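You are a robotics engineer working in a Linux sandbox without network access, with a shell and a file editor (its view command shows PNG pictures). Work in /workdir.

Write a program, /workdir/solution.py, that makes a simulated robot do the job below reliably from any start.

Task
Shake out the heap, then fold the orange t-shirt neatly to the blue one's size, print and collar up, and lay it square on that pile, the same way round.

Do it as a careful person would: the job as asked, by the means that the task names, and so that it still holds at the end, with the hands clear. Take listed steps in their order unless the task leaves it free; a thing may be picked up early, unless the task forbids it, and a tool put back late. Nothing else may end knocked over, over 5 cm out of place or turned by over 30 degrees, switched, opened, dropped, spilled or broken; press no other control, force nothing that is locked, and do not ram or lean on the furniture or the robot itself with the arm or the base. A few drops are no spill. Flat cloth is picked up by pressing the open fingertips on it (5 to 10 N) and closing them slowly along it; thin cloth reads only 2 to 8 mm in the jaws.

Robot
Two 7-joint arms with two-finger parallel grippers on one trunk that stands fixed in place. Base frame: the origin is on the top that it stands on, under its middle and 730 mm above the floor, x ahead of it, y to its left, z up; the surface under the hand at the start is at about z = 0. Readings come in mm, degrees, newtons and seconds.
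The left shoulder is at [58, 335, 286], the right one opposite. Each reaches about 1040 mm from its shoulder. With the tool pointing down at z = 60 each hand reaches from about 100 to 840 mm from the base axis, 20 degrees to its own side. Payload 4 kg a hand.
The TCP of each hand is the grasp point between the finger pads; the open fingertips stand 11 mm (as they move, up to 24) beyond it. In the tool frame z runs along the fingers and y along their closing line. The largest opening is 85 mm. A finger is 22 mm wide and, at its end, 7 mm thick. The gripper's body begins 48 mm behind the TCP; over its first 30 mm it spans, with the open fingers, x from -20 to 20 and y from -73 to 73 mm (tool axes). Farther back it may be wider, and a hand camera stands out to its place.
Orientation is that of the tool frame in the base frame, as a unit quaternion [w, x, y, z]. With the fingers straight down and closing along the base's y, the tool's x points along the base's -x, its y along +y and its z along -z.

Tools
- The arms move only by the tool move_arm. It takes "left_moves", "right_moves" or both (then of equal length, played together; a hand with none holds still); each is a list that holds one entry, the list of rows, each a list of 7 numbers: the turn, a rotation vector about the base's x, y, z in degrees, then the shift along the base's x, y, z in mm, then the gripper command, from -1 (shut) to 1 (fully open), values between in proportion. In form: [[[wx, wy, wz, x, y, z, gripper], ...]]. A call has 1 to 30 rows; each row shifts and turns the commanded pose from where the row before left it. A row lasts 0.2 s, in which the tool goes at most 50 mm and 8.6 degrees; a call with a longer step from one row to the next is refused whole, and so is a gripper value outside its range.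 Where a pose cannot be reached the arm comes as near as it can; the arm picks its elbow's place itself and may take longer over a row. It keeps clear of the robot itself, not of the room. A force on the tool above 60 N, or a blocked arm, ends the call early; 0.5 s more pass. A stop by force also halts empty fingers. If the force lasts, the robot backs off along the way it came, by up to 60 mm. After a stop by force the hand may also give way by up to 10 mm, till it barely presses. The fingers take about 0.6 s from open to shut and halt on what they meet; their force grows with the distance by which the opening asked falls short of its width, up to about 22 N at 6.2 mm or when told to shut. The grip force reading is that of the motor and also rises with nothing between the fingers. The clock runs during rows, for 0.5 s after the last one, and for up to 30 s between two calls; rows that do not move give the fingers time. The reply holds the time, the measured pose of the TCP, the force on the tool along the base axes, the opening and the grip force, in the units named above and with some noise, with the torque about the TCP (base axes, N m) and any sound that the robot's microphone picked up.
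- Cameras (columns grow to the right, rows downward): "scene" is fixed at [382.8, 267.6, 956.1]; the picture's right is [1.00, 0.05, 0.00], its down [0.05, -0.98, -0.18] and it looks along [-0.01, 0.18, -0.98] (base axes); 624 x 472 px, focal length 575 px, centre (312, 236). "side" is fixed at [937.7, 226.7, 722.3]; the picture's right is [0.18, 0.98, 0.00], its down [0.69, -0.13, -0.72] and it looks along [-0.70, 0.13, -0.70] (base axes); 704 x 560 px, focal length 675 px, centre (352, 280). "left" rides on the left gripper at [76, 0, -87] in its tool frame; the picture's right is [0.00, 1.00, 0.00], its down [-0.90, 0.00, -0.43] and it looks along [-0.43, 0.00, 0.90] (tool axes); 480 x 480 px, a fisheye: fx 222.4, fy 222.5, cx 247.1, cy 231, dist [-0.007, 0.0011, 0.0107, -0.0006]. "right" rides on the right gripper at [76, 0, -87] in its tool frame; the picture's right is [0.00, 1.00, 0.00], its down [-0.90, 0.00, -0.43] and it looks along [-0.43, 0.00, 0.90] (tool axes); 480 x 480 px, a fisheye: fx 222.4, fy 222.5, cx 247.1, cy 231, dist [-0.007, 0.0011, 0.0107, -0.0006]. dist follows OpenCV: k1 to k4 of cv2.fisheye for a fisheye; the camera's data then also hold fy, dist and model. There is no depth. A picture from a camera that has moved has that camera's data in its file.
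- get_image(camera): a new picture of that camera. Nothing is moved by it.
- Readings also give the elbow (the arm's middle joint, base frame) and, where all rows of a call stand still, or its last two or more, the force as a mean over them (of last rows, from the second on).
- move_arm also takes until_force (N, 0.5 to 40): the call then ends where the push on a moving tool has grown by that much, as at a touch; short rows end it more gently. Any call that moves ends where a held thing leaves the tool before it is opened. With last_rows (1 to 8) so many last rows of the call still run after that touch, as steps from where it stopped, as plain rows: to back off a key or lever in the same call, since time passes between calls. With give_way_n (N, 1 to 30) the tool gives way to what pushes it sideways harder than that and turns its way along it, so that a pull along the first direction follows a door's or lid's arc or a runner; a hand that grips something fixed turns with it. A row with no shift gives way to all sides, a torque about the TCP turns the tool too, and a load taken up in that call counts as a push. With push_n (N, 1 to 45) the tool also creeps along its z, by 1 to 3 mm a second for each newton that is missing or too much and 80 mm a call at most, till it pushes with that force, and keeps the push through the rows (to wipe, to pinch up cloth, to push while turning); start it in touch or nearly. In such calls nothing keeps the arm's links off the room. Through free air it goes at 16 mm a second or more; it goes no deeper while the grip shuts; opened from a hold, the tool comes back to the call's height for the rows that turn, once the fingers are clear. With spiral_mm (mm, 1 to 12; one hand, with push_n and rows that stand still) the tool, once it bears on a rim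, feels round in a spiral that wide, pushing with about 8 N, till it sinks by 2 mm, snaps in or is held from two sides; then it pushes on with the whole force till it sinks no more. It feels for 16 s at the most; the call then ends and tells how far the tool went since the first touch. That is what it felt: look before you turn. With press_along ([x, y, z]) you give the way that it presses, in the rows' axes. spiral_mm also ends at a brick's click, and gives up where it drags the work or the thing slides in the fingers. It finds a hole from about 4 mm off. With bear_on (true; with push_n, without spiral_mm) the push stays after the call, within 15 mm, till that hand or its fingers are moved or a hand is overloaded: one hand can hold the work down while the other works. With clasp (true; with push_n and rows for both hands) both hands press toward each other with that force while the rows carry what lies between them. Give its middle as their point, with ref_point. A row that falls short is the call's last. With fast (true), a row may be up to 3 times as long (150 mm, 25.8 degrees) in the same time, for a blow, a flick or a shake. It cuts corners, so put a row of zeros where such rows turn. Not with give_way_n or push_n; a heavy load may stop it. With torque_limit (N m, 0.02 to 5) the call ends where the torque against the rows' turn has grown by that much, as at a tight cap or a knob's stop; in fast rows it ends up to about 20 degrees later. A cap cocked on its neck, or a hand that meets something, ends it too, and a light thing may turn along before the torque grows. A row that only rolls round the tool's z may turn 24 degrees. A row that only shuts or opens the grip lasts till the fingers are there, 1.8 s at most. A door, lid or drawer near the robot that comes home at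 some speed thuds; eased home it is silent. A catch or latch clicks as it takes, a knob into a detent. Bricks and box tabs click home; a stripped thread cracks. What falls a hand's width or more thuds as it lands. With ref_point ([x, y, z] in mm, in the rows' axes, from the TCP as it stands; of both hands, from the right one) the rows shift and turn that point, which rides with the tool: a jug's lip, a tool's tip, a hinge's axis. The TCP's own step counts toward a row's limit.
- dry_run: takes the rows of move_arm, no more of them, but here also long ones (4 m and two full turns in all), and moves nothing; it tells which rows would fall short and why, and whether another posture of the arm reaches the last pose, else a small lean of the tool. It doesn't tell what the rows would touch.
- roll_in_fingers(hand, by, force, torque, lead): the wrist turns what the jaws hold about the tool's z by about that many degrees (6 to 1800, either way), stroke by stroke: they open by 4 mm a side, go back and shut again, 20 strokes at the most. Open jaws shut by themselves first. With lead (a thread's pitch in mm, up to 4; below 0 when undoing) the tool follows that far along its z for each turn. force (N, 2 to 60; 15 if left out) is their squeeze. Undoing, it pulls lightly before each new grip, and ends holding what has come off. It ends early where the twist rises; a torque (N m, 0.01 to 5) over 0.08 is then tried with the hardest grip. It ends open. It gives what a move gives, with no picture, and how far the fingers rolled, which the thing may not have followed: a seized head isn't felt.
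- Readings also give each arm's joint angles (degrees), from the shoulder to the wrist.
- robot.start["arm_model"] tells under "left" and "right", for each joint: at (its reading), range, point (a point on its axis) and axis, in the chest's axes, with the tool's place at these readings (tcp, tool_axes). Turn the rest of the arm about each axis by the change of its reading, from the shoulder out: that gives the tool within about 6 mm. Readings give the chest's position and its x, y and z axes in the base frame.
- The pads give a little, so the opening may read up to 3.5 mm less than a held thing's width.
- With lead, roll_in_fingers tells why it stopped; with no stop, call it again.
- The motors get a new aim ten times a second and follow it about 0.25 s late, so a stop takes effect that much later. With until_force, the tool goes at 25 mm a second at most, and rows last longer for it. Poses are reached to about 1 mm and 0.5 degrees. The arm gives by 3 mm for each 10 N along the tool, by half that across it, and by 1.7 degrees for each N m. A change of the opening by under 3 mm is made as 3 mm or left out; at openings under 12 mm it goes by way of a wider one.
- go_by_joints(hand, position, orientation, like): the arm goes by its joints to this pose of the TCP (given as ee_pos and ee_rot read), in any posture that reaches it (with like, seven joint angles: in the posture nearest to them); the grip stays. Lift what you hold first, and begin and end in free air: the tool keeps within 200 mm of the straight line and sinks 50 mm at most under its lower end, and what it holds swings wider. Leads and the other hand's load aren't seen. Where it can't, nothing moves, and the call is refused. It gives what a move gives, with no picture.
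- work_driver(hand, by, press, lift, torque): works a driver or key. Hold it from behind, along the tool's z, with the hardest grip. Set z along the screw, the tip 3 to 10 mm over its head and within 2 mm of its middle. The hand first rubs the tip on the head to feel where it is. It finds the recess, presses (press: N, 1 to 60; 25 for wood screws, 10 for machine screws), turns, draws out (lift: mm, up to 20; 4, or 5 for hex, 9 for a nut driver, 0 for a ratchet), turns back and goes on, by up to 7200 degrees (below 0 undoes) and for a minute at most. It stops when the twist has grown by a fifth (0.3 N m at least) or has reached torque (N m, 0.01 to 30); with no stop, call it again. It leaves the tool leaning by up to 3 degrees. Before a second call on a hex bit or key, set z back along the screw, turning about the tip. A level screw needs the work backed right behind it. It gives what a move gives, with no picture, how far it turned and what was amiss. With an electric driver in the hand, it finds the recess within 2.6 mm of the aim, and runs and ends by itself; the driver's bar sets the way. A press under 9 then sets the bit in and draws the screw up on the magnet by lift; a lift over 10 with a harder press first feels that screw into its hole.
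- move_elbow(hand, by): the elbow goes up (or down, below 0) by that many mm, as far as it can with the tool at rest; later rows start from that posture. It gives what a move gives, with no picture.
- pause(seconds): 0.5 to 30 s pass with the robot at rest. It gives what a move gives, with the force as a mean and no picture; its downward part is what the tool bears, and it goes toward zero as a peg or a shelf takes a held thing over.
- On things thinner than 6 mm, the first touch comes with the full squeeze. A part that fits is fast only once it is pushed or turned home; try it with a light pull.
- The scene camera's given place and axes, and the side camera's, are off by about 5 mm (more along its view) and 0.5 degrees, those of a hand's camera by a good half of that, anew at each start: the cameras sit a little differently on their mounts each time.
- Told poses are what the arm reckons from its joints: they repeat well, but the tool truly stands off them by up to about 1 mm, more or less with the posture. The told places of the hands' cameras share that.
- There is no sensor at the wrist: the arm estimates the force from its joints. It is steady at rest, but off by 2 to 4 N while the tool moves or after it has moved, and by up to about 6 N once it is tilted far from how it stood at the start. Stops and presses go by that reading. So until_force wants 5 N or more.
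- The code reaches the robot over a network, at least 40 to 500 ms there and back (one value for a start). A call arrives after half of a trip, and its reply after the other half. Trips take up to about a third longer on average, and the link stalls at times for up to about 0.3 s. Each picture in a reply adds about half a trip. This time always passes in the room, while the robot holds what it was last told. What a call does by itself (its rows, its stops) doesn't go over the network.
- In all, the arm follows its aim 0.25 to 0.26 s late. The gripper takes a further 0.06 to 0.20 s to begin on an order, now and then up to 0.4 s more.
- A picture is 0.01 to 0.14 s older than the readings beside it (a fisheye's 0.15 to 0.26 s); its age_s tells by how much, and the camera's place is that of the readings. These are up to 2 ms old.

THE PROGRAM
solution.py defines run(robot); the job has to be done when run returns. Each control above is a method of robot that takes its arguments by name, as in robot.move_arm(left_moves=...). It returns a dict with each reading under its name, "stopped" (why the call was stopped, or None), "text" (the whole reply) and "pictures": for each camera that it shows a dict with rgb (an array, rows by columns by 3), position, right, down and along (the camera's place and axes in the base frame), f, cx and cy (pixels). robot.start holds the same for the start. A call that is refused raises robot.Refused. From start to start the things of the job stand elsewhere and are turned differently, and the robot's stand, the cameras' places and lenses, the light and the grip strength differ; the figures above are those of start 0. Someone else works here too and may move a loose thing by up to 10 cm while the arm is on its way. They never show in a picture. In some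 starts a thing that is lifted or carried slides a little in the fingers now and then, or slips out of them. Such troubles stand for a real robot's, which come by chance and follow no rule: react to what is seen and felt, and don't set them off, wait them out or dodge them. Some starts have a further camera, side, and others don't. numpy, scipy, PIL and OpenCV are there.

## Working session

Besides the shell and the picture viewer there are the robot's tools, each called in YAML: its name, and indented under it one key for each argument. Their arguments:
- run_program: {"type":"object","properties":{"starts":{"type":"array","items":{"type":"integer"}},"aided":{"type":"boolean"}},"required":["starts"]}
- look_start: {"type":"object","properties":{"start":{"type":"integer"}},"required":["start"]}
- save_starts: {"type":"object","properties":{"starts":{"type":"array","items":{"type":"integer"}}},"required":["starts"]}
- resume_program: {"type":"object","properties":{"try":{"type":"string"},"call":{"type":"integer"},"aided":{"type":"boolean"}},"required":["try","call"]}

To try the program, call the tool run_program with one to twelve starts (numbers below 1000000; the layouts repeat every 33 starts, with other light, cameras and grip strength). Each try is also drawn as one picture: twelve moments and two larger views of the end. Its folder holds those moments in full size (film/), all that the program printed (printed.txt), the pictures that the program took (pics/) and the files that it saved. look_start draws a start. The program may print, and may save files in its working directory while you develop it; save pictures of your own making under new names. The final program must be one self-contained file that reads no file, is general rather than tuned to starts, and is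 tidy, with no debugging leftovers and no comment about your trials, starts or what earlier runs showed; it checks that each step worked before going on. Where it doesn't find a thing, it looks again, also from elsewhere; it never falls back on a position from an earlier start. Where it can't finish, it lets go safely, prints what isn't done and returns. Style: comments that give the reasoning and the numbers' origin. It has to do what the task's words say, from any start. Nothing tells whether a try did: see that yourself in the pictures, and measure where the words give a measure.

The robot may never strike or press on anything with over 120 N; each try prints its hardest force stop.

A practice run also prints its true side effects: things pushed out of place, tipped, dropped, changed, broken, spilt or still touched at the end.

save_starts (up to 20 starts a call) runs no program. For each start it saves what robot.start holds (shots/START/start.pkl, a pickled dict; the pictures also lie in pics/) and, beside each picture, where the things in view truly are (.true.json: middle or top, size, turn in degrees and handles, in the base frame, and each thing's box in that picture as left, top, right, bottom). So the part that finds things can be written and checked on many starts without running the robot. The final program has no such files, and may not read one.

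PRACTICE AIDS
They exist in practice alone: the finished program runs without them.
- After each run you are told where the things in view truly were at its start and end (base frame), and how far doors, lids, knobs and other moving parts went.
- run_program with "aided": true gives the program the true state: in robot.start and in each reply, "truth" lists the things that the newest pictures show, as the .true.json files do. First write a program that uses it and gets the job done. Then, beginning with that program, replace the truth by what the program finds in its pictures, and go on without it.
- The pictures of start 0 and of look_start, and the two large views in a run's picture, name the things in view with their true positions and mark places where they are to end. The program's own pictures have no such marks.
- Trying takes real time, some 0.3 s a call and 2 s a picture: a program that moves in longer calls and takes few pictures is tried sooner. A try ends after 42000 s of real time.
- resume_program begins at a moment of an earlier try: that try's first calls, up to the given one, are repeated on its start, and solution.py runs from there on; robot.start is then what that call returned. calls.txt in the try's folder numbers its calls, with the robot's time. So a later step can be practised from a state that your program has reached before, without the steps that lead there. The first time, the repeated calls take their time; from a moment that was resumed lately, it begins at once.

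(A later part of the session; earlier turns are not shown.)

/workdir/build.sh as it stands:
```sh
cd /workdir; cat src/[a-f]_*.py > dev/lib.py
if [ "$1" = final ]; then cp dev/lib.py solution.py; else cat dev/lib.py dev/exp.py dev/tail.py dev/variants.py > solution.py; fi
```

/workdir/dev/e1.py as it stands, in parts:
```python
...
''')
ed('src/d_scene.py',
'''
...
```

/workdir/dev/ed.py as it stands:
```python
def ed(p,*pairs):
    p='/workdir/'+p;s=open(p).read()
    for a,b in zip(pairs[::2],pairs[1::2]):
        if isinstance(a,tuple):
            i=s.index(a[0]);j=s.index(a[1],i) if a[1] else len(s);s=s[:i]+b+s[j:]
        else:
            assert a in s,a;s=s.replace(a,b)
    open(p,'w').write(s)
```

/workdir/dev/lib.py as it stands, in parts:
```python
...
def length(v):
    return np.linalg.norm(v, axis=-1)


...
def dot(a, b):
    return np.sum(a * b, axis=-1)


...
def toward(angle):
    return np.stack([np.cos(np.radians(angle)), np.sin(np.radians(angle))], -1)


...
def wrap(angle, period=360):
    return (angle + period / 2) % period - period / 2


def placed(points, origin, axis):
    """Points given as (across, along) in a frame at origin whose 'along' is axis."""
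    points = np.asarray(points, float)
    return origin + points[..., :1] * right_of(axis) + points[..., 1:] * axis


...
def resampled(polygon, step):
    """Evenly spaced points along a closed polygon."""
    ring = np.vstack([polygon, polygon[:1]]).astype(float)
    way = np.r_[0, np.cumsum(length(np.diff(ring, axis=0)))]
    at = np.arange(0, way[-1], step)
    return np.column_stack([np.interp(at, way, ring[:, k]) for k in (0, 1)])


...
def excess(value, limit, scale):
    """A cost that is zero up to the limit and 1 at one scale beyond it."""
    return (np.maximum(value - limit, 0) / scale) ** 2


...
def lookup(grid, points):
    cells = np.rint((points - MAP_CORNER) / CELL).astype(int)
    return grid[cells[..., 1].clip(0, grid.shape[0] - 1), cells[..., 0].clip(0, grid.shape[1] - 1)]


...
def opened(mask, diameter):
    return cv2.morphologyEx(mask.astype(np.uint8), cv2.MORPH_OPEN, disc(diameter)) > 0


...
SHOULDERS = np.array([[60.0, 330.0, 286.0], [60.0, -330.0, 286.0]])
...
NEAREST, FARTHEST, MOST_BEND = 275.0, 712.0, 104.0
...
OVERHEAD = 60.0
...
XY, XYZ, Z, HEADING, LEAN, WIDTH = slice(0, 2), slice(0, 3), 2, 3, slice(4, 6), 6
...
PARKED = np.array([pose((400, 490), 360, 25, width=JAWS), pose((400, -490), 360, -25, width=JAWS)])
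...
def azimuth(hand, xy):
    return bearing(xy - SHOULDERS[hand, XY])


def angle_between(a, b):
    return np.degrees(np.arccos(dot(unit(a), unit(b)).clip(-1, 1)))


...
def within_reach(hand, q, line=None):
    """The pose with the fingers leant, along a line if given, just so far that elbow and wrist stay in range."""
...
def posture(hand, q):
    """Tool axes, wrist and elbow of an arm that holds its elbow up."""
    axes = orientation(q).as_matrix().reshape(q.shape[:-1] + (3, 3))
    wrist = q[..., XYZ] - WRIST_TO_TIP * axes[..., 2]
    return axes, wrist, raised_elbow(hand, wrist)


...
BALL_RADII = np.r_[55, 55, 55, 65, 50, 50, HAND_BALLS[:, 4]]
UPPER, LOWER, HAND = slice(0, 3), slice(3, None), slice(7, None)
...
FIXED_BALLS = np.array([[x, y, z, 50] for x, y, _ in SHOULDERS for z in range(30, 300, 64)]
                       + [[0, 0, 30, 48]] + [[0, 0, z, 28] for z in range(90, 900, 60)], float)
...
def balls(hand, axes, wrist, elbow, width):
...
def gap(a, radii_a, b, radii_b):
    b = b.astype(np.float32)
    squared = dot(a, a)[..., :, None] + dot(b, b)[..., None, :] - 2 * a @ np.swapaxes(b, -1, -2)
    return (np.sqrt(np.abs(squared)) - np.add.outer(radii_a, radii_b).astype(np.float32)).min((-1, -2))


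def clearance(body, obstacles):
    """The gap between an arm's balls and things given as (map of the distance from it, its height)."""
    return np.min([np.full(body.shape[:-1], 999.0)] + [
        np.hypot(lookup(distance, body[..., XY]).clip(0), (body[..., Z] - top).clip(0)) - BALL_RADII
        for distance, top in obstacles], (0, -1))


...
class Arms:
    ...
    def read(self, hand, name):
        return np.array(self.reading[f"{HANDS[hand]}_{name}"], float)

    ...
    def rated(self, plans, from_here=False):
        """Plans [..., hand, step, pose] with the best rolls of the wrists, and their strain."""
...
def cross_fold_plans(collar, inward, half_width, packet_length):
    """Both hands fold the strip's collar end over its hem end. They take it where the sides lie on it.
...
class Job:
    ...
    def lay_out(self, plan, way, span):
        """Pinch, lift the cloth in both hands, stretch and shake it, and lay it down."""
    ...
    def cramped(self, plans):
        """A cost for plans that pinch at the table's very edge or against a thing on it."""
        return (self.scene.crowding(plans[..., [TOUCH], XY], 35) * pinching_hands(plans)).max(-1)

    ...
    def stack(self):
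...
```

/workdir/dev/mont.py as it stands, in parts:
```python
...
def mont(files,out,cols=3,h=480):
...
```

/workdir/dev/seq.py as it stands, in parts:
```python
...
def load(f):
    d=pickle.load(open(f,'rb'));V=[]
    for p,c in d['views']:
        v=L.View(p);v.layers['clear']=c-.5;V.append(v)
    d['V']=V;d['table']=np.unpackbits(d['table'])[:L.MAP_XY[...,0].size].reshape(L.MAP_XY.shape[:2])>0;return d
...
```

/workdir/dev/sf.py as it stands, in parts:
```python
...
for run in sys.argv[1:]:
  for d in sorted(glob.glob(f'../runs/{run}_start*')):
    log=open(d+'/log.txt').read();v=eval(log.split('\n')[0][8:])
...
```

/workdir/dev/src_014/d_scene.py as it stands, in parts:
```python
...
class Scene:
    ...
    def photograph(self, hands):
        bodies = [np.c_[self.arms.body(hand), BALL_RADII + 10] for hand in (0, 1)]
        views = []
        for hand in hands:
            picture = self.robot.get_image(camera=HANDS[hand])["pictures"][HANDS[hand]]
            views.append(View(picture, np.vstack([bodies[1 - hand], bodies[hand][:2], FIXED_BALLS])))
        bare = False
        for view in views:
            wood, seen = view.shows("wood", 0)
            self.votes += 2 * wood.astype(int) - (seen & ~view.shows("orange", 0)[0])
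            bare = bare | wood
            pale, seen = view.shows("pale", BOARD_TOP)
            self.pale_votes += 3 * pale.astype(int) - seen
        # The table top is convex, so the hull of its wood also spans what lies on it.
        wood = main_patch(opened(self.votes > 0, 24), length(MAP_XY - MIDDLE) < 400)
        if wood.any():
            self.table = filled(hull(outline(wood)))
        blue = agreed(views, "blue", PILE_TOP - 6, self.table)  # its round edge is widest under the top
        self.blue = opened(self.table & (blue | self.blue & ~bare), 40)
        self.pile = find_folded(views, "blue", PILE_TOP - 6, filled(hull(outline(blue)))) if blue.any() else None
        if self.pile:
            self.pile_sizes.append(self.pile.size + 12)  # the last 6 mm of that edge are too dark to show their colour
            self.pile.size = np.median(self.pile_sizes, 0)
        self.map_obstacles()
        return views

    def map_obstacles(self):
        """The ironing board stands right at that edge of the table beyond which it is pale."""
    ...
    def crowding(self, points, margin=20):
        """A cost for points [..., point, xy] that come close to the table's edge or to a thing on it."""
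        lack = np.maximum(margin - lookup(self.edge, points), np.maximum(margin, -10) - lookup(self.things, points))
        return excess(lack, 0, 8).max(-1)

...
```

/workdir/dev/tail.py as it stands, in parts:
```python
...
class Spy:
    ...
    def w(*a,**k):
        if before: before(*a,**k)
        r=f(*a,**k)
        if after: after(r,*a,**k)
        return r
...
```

```bash
cd /workdir; for s in 277 292; do echo == $s; grep -E "^plan (fold|make|lay_by|stack|slide|spread|trail_out|lift)|^cloth|^box|SETBACK|room|why|make_room.slide|slide_packet.slide" runs/014_start$s/log.txt | sed 's/ real [0-9]*//; s/ F\[[^]]*\]//g' | cut -c1-130 | head -75; done
```

```text
== 277
cloth 8 overlap 0.185 flat False up True [485,405] 124 hems 0
plan trail_out [0,0,10] 1/-27
cloth 16 overlap 0.378 flat False up True [267,28] 56 hems 0
plan spread [0] 1/1
plan spread [0,89] 3/3
cloth 28 overlap 0.632 flat False up False [36,116] 46 hems 0
plan spread [0,0,0] 0/0
plan spread [0,6] 0/0
cloth 41 overlap 0.686 flat False up False [442,314] -159 hems 2
plan lay_by_hem [1,10] 6/40
cloth 53 overlap 0.924 flat True up True [302,463] -93 hems 1
room: strain 233 cramped 0 key 248
   why Lobst 27@1.0 Rlean 41@1.0 Runeven 145@1.0 Rfixed 7@1.0 arms 47@2.0
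plan make_room [0,86] 4/9
57 make_room.slide [13] t 172.0 | [371,230] z144.9 w85.1 | [205,86] z144.1 w85.1 
cloth 60 overlap 0.881 flat False up True [449,310] -138 hems 1
plan lay_by_hem [1,5] 2/23
cloth 72 overlap 0.905 flat True up False [215,42] 60 hems 1
plan fold_side [2,0] 0/0
plan fold_side [0,0] 0/5
room: strain 19 cramped 0 key 20
   why Rfixed 15@1.0
plan make_room [1,14] 1/7
92 make_room.slide [7] t 280.4 | [398,310] z144.3 w85.1 | [319,104] z144.6 w85.1 
plan fold_side [0,0] 0/5
box 103 [346,213] 69 [186,426] out 9 full 0.96
room: strain 167 cramped 0 key 169
   why Runeven 151@1.0 Robst 44@8.0 arms 51@-0.3
plan make_room [1,102] 5/25
106 make_room.slide [12] t 325.1 | [479,351] z143.9 w85.1 | [282,255] z143.8 w85.1 
box 110 [374,302] 27 [186,420] out 9 full 0.95
room: strain 218 cramped 0 key 220
   why Llean 3@1.0 Rlean 48@1.0 Runeven 137@1.0 Rfixed 94@8.7 arms 116@9.0
plan make_room [2,10] 0/12
113 make_room.slide [7] t 354.1 | [388,347] z144.9 w84.8 | [402,-492] z384.5 w44.8 
box 116 [386,341] 13 [181,405] out 18 full 0.97
room: strain 105 cramped 0 key 108
   why Llean 3@1.0 Lfixed 57@9.0 Rlean 22@1.0 Runeven 4@1.0 Robst 91@1.0
plan make_room [2,37] 0/7
119 make_room.slide [7] t 381.7 | [397,361] z144.4 w85.1 | [402,-491] z384.5 w44.8 
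box 123 [389,356] 6 [179,392] out 40 full 0.98
room: strain 48 cramped 0 key 49
   why Lfixed 37@9.0 Rlean 14@1.0 Robst 3@1.0
plan make_room [2,36] 0/6
126 make_room.slide [7] t 413.8 | [420,368] z144.5 w85.1 | [400,-490] z384.8 w44.8 
box 129 [394,360] 6 [179,392] out 36 full 0.97
room: strain 32 cramped 0 key 33
   why Lfixed 24@9.0 Rlean 14@1.0
plan make_room [2,0] 0/5
132 make_room.slide [7] t 444.8 | [404,372] z145.3 w85.1 | [401,-490] z385.0 w44.8 
box 135 [394,367] 2 [176,379] out 53 full 1.00
room: strain 29 cramped 0 key 29
   why Lfixed 22@9.0 Rlean 8@1.0
plan make_room [2,5] 0/5
138 make_room.slide [7] t 474.2 | [432,368] z143.9 w85.1 | [400,-490] z384.9 w44.8 
box 141 [398,366] 1 [174,381] out 51 full 1.01
room: strain 21 cramped 0 key 21
   why Lfixed 16@9.0 Rlean 7@1.0
plan make_room [2,8] 0/5
144 make_room.slide [7] t 501.5 | [428,370] z144.9 w85.1 | [401,-490] z385.1 w44.8 
SETBACK the arms have no room for the last fold
cloth 151 overlap 0.458 flat False up False [587,434] -153 hems 0
plan trail_out [0,0,1] 0/-32
cloth 159 overlap 0.364 flat False up True [468,376] -115 hems 0
plan trail_out [0,0,0] 0/0
cloth 168 overlap 0.324 flat False up False [449,376] -111 hems 0
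plan spread [0] 0/0
plan spread [0,2] 0/0
cloth 183 overlap 0.360 flat False up False [2,391] -26 hems 0
plan spread [0,4,0] 0/3
plan spread [0,49] 0/0
cloth 196 overlap 0.539 flat False up False [174,487] -65 hems 2
plan lay_by_hem [0,9] 8/34
cloth 210 overlap 0.757 flat False up False [214,66] 66 hems 2
plan lay_by_hem [0,0] 5/37
== 292
cloth 9 overlap 0.189 flat False up True [413,291] 89 hems 0
plan trail_out [0,0,9] 1/-28
cloth 17 overlap 0.387 flat False up True [252,8] 62 hems 0
plan spread [1] 1/2
plan spread [0,2] 1/5
cloth 28 overlap 0.645 flat False up False [87,308] 13 hems 0
plan spread [0,0,0] 0/0
plan spread [0,39] 0/4
cloth 40 overlap 0.724 flat False up False [538,261] 154 hems 2
plan lay_by_hem [1,13] 6/47
cloth 52 overlap 0.904 flat True up True [598,356] -145 hems 1
room: strain 291 cramped 0 key 307
   why Lobst 2@1.0 Rlean 65@1.0 Runeven 253@1.0 arms 49@-0.3
plan make_room [0,11] 1/4
56 make_room.slide [11] t 166.9 | [410,225] z144.8 w84.8 | [224,105] z144.9 w85.2 
cloth 60 overlap 0.916 flat True up True [507,283] -148 hems 1
plan lay_by_hem [0,43] 5/44
cloth 71 overlap 0.907 flat True up False [227,29] 68 hems 1
plan fold_side [2,0] 0/0
room: strain 19 cramped 0 key 19
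   why Robst 7@1.0 arms 21@0.0
plan make_room [1,13] 2/4
82 make_room.slide [7] t 268.0 | [413,287] z143.9 w85.2 | [315,88] z144.9 w85.2 
plan fold_side [2,0] 1/1
box 93 [352,191] 64 [189,431] out 5 full 0.97
room: strain 140 cramped 0 key 142
   why Runeven 121@1.0 Robst 121@8.0 arms 50@2.3
plan make_room [1,3] 1/46
96 make_room.slide [11] t 326.3 | [402,245] z142.7 w84.8 | [221,118] z142.7 w85.2 
box 99 [314,182] 37 [190,430] out 5 full 0.97
room: strain 38 cramped 0 key 38
   why Lfixed 30@8.0 Rlean 6@1.0 Runeven 2@1.0 Robst 2@0.3 arms 7@4.7
plan make_room [3,1] 0/49
102 make_room.slide [7] t 366.9 | [400,490] z383.3 w45.6 | [308,184] z142.3 w85.2 
box 105 [313,183] 37 [191,430] out 4 full 0.97
room: strain 39 cramped 0 key 37
   why Lfixed 30@8.0 Rlean 5@1.0 Runeven 2@1.0 arms 7@4.7
plan make_room [3,44] 0/49
108 make_room.slide [7] t 405.8 | [400,490] z382.3 w45.6 | [309,180] z144.3 w85.2 
box 111 [312,181] 37 [192,425] out 5 full 0.97
room: strain 13 cramped 0 key 13
   why Lfixed 10@8.0 Rlean 8@1.0 Robst 6@0.7 arms 2@-0.3
plan make_room [3,0] 0/41
114 make_room.slide [7] t 446.0 | [400,489] z382.6 w45.6 | [315,184] z143.8 w85.2 
box 117 [312,181] 37 [192,426] out 4 full 0.97
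room: strain 13 cramped 0 key 14
   why Lfixed 9@8.0 Rlean 9@1.0 Robst 6@0.3 arms 2@-0.3
plan make_room [3,0] 0/44
120 make_room.slide [7] t 488.1 | [400,489] z383.3 w45.6 | [314,184] z142.2 w85.2 
box 123 [312,181] 37 [192,426] out 4 full 0.97
room: strain 15 cramped 0 key 16
   why Lfixed 9@8.0 Rlean 9@1.0 Robst 8@1.0 arms 2@-0.3
plan make_room [1,89] 1/35
127 make_room.slide [7] t 532.6 | [433,273] z143.0 w85.2 | [232,185] z143.1 w85.2 
box 130 [329,225] 24 [192,425] out 4 full 0.97
plan fold [4] 12/12
box 139 [204,167] -152 [200,222] out 4 full 0.95
SETBACK the arms have no room for the next step
plan stack - NO14
plan slide_packet [1,0] 1/14
146 slide_packet.slide [11] t 597.7 | [400,490] z383.7 w44.9 | [313,84] z144.7 w85.2 
box 150 [309,88] -158 [200,225] out 7 full 0.94
plan stack [0,5] 11/11
box 164 [167,522] -166 [203,200] out 20 full 0.95
SETBACK the shirt is not folded neatly
cloth 168 overlap 0.304 flat False up True [75,392] 49 hems 0
plan trail_out [0,0,3] 1/-23
SETBACK the fingers came down on something else than the shirt
cloth 175 overlap 0.300 flat False up True [232,625] -117 hems 0
plan trail_out [0,0,2] 1/-22
cloth 188 overlap 0.249 flat False up False [172,275] 45 hems 0
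plan trail_out [1,0,0] 0/1
cloth 199 overlap 0.386 flat False up False [303,-209] 87 hems 0
plan spread [0] 0/0
plan spread [0,17] 0/0
```

```bash
cd /workdir/dev; cat > hist.py <<'E'
# hist.py run... : the course of each try up to its first lay on the pile, by layout
import sys,glob,re
R={}
for run in sys.argv[1:]:
  for d in sorted(glob.glob(f'../runs/{run}_start*')):
    s=int(d.split('start')[1]);log=open(d+'/log.txt').read();done='RESULT' in log
    if done: log=log[:log.index('RESULT')]
    o=''
    for l in log.split('\n'):
        for k,c in(('plan trail_out [','t'),('plan lay_by_hem [','H'),('plan make_room [0','m'),('plan make_room [1','m'),('plan make_room [','1'),('plan fold_side [','s'),('plan fold [','X'),('plan slide_packet [','p'),('plan stack [','P'),('SETBACK the arms have no room for the next',''),('SETBACK','!')):
            if l.startswith(k): o+=c;break
        if re.match(r'\d+ \S*lay_out.release',l) and not o.endswith('H'): o+='w'
        if l.startswith('cloth') and 'flat True up True' in l: o+='^'
    t=re.findall(r' t (\d+)',log)[-1];R.setdefault(s%33,[]).append(f"{run[1:]}:{o}{'' if done else '…'}({t})")
for k in sorted(R): print(k,*R[k])
E
python hist.py 011 012 013 014
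```

```text
0 12:twwH^HsmmsmXpP(410)
1 11:twwH^HHtwwHsssm1XppP…(622) 12:twwHHssss1XpP(401)
2 13:tH^HsmsmmXpP(442)
3 12:twHsssXpP(263)
4 12:ttwwH^m^m^HtwwwwHsssmsmXpP(691)
5 11:twwHHsmsXpP!(319) 12:ttwH^HmmsssmXpP(427)
6 12:twwHsssXpP!(346) 14:twHsssXpP(295)
7 11:twwHsssmXPpP(374) 14:twwHsssmXpP(357)
8 13:ttH^HssXPpP(397)
9 11:ttwHHHtwwHssmXpP…(560) 12:twwHsssXpP!(299)
10 14:twwHmmtw!t!tw…(460)
11 11:twwH^HHsssXpP!(420) 14:twwH^HsssXP(333)
12 13:tH^m^HmtHssmsmXpP(615)
13 11:twwH^HHsssXpP!(418) 14:twwH^mHssmsm111111!ttwwHHHtwH^mHssmsm111111!ttw…(1264)
14 13:tHHssX!tHHsssmX!ttH^HHssXpP…(990)
15 11:twHmsmsXpP(316) 12:twH111111!1mHmssmXpP(526)
16 12:ttwwHssXpP(325)
17 11:ttwwwHsssXpP(343) 13:tHsssmXpP(314) 14:twHsssmXpP(323)
18 13:tHssmXpP(313)
19 14:ttwHmHHtwwmH^HHssXpP(759)
20 13:tHsssXpP(298)
21 14:twHsssXpP(266)
22 11:twwH^HssXpP!(322) 12:ttwHsssmXpP(312)
23 13:tHHHttHHsssmX!ttHsssmXpP(903)
24 11:t!t!twwHHHt…(451) 14:t!t!tt!t!t!t!t!t!t!tt!t!t!t!t!t!t!…(787)
25 13:tHsssmXpP(320)
26 14:twwH^HsssmXpP(405)
27 11:twtwwHHHtwwHHH…(529) 12:twwH^Hs!HHsssmXpP(493)
28 11:twwH^HHtwwH^HHtw…(529) 12:twwH^m^m^Hsmsmm1mXppppp!ttwwH^m^HsmsmmXppppp!ttw…(1234) 14:twwH^m^Hsmsm1111mXpP!t!ttwwHssmmsXppppp!tw…(1205)
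29 13:ttHsssmXpP(394)
30 14:twwH^HHsssmXpP(443)
31 13:tH^HHsssmXpP(469)
32 13:tHHsssmXpP(424)
```

```bash
cd /workdir/dev; python - <<'E'
from ed import ed
ed('src/d_scene.py',
"""        bare = False
        for view in views:
""","""        self.add_to_maps(views)
        return views

    def add_to_maps(self, views):
        bare = False
        for view in views:
""",
"            bare = bare | wood\n","            bare = bare | opened(wood, 16)  # the blurred edges of the print have the wood's colour too\n",
"        self.map_obstacles()\n        return views\n","        self.map_obstacles()\n")
E
cd ..; sh build.sh; cd dev; cat > rp.py <<'E'
# rp.job(run,start,upto): a Job whose maps are those of a real try
from seq import *
import re,glob
class Rb:
    class Refused(Exception):pass
def job(run,s,upto=999):
    r=Rb();r.start=pickle.load(open(f'../shots/{s%33}/start.pkl','rb'));j=L.Job(r);j.arms.aim=L.PARKED.copy()
    for f in sorted(glob.glob(f'../runs/{run}_start{s}/look_*.pkl')):
        if int(f[-7:-4])>upto: break
        D=load(f);j.scene.add_to_maps(D['V']);j.pile=j.scene.pile or j.pile
    j.D=D;return j
K=3.
px=lambda q:np.rint(np.c_[(800-np.atleast_2d(q)[:,1])/K,(900-np.atleast_2d(q)[:,0])/K]).astype(np.int32)
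def chart(j):
    g=np.stack(np.meshgrid(800-K*np.arange(int(1500/K)),900-K*np.arange(int(1100/K))),-1)[...,::-1]
    im=np.full(g.shape[:2]+(3,),255,np.uint8);im[L.lookup(j.scene.table,g)]=(190,220,235);im[L.lookup(j.scene.blue,g)]=(200,100,0);im[L.lookup(j.arms.obstacles[0][0],g)<0]=(255,220,200)
    for b in((60,330),(60,-330),(0,0)):cv2.circle(im,tuple(map(int,px(np.array(b))[0])),int(50/K),(0,0,0),-1)
    return im
E
cat > fm.py <<'E'
# fm.py run:start ... : where the cross fold is feasible (lines from the strip's middle toward its collar)
from rp import *
import itertools,sys
def one(a):
    run,s=a.split(':');j=job(run,int(s),60);im=chart(j)
    G=np.array(list(itertools.product(range(160,600,40),range(-320,440,40),range(0,360,15))),float);c,ax=G[:,:2],L.toward(G[:,2])
    shape=L.resampled(np.array([(-90,-215),(90,-215),(90,215),(-90,215)]),25)
    k=j.scene.crowding(L.placed(shape,c[:,None],ax[:,None]),5)<4;c,ax=c[k],ax[k]
    pl=L.cross_fold_plans(c+215*ax,-ax,90,229);cost=(j.arms.rated(pl)[1]+j.cramped(pl)).min(0)
    for p,a_,v in zip(c,ax,cost):
        col=(0,150,0) if v<6 else (0,140,255) if v<12 else (200,200,200)
        cv2.line(im,tuple(map(int,px(p)[0])),tuple(map(int,px(p+a_*(22 if v<12 else 10))[0])),col,1)
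    cv2.putText(im,a+' L%d'%(int(s)%33),(3,15),0,.5,(0,0,0));return cv2.resize(im[30:330,20:420],None,fx=2,fy=2,interpolation=cv2.INTER_NEAREST)
from multiprocessing import Pool
mont(Pool(2).map(one,sys.argv[1:]),'m.png',2,600)
E
time OMP_NUM_THREADS=1 python fm.py 014:277 014:292 012:202 012:213
```

```text
real	0m27.163s
user	0m49.920s
sys	0m0.962s
```

View /workdir/dev/m.png

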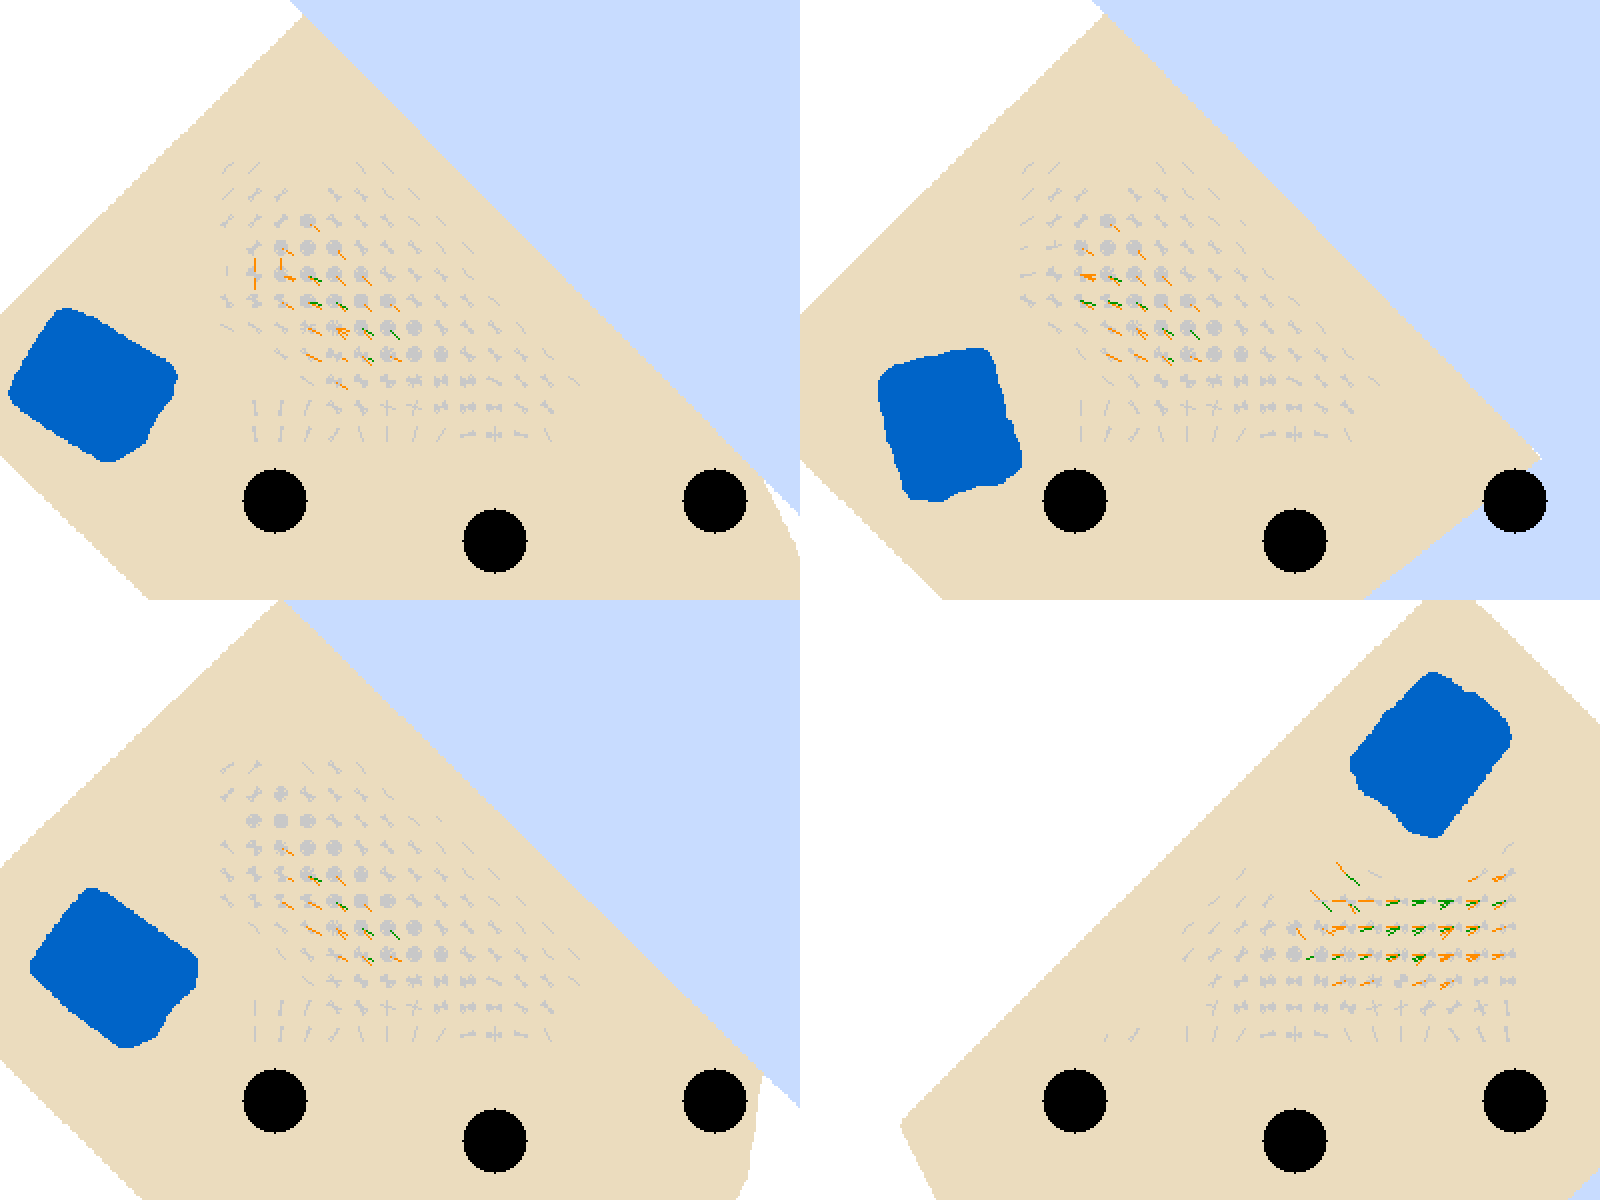

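```bash
cd /workdir/dev; cat > wy.py <<'E'
from rp import *
from lib import *
def why(a,P,lim=1.5):
    n=P.shape[1];t=np.arange(0,n-.99,1/3)
    Q=np.stack([[np.interp(t,range(n),P[h,:,j]) for j in range(7)] for h in(0,1)]).transpose(0,2,1);B=[];o={}
    for h in(0,1):
        q=within_reach(h,Q[h]);ax,w,e=posture(h,q);b=balls(h,ax,w,e,q[:,6]);B.append(b);sp=length(w-SHOULDERS[h]);be=angle_between(w-e,ax[...,2]);hi=np.cross(ax[...,2],w-e)
        ro=q[:,3]-azimuth(h,q[:,:2]);ro+=wrap(np.degrees(np.arctan2(-dot(hi,ax[...,0]),dot(hi,ax[...,1])))-ro);pi=(q[:,2]<8)*(q[:,6]>40);le=length(q[:,LEAN])
        ahead=dot(w[...,XY]-SHOULDERS[h,XY],toward(azimuth(h,q[...,XY])))
        for nm,v in dict(far=excess(sp,FARTHEST+3,5),near=excess(-sp,3-NEAREST,8),over=excess(OVERHEAD-ahead,-50,20),bend=excess(be,MOST_BEND+1,3),straight=excess(-be,-22,14),roll=excess(abs(ro),145,8),lean=excess(le,0,35)+excess(le*pi,20,6),uneven=excess(abs(dot(q[:,LEAN]-Q[h][:,LEAN],ax[:,XY,1]))*pi,0,1.5),
            fixed=excess(-gap(b[:,LOWER],BALL_RADII[LOWER],FIXED_BALLS[:,XYZ],FIXED_BALLS[:,3]),-40,7.5),own=excess(-gap(b[:,HAND],BALL_RADII[HAND],b[:,UPPER],BALL_RADII[UPPER]),-30,11),**{n_:excess(-clearance(b,[ob]),-8,2.3) for n_,ob in zip(('board','iron','pile'),a.obstacles)}).items():o['LR'[h]+nm]=v
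    o['arms']=excess(-gap(B[0],BALL_RADII,B[1],BALL_RADII),-70,15)
    return ' '.join('%s %.0f@%.1f'%(k,v.max(),t[v.argmax()]) for k,v in o.items() if v.max()>lim)
def best(j,pl):
    P,c=j.arms.rated(pl);c=c+j.cramped(pl);k=np.unravel_index(c.argmin(),c.shape);return '%s %.0f: %s'%(list(map(int,k)),c[k],why(j.arms,P[k]))
E
OMP_NUM_THREADS=1 python - <<'E'
from wy import *
j=job('014',277,60)
for th in (0,15,30,45,60,75,90,105,180,-165,-150):
    G=np.array(list(itertools.product(range(200,560,20),range(-200,400,20))),float);ax=toward(np.full(len(G),th))
    shape=resampled(np.array([(-90,-215),(90,-215),(90,215),(-90,215)]),25);k=j.scene.crowding(placed(shape,G[:,None],ax[:,None]),5)<4;G,ax=G[k],ax[k]
    pl=cross_fold_plans(G+215*ax,-ax,90,229);c=(j.arms.rated(pl)[1]+j.cramped(pl)).min(0)
    for k in c.argsort()[:2]: print(th,G[k],(c<12).sum(),best(j,pl[:,k]))
E
```

```text
0 [400. 340.] 5 [4] 3: Rlean 3@1.0
0 [380. 320.] 5 [4] 6: Lfixed 3@9.0 Rroll 2@9.0 Rlean 3@1.0
15 [360. 260.] 0 [4] 35: Lfixed 14@9.0 Rlean 3@1.0 Rboard 34@0.7 arms 25@8.7
15 [340. 360.] 0 [0] 37: Lfixed 40@8.3 Rlean 26@1.0 Rboard 5@1.0
30 [320. 200.] 0 [4] 16: Lfixed 15@8.0 Rlean 3@1.0 arms 6@5.7
30 [320. 220.] 0 [4] 18: Lfixed 17@8.0 Rlean 9@1.0 arms 8@5.7
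45 [220. 220.] 0 [0] 29: Lfixed 30@8.0 arms 27@4.0
45 [220. 240.] 0 [0] 37: Lfixed 26@5.3 Rlean 15@1.0 Runeven 4@1.0 Rfixed 2@8.0 arms 41@4.3
60 [300. 140.] 0 [4] 87: Lfixed 35@8.7 Rroll 2@8.0 Runeven 12@1.0 Rboard 44@8.0 Riron 13@8.0 arms 91@2.0
60 [320. 140.] 0 [4] 89: Lfixed 11@8.7 Rroll 2@8.0 Runeven 20@1.0 Rboard 70@8.0 Riron 67@8.0 arms 90@2.0
75 [220. 120.] 0 [4] 79: Lroll 32@0.0 Lfixed 64@5.7 Rroll 5@8.0 Rboard 44@8.0 arms 55@2.7
75 [240. 140.] 0 [5] 92: Lroll 30@0.0 Llean 3@1.0 Lboard 44@8.0 Rfixed 20@6.3 arms 77@3.0
90 [220. 160.] 0 [4] 85: Llean 6@1.0 Rroll 4@8.0 Rboard 78@8.3 arms 87@0.3
90 [220. 180.] 0 [4] 92: Llean 5@1.0 Rroll 3@8.0 Runeven 6@1.0 Rfixed 2@1.0 Rboard 44@8.0 arms 87@1.7
105 [260. 220.] 0 [4] 115: Llean 5@1.0 Rroll 4@8.0 Runeven 21@1.0 Rfixed 15@1.0 Rboard 112@8.3 arms 86@2.0
105 [280. 240.] 0 [4] 122: Llean 2@1.0 Rroll 4@8.0 Runeven 45@1.0 Rfixed 6@1.0 Rboard 111@8.3 arms 89@2.0
180 [400. 360.] 1 [1] 6: Lpile 7@1.3 arms 2@3.0
180 [380. 360.] 1 [1] 14: Llean 2@1.0 Lpile 10@1.0 Rfixed 3@1.0 arms 2@3.0
-165 [460. 300.] 0 [4] 33: Lroll 11@1.0 Lboard 8@8.0 Rfar 2@8.0 Rlean 4@9.0 arms 28@0.0
-165 [420. 340.] 0 [4] 40: Rfar 3@8.0 Rlean 4@9.0 arms 44@1.0
-150 [280. 200.] 0 [3] 14: Rlean 2@1.0 arms 13@2.0
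-150 [300. 220.] 0 [3] 15: Rlean 3@1.0 arms 14@2.0
```

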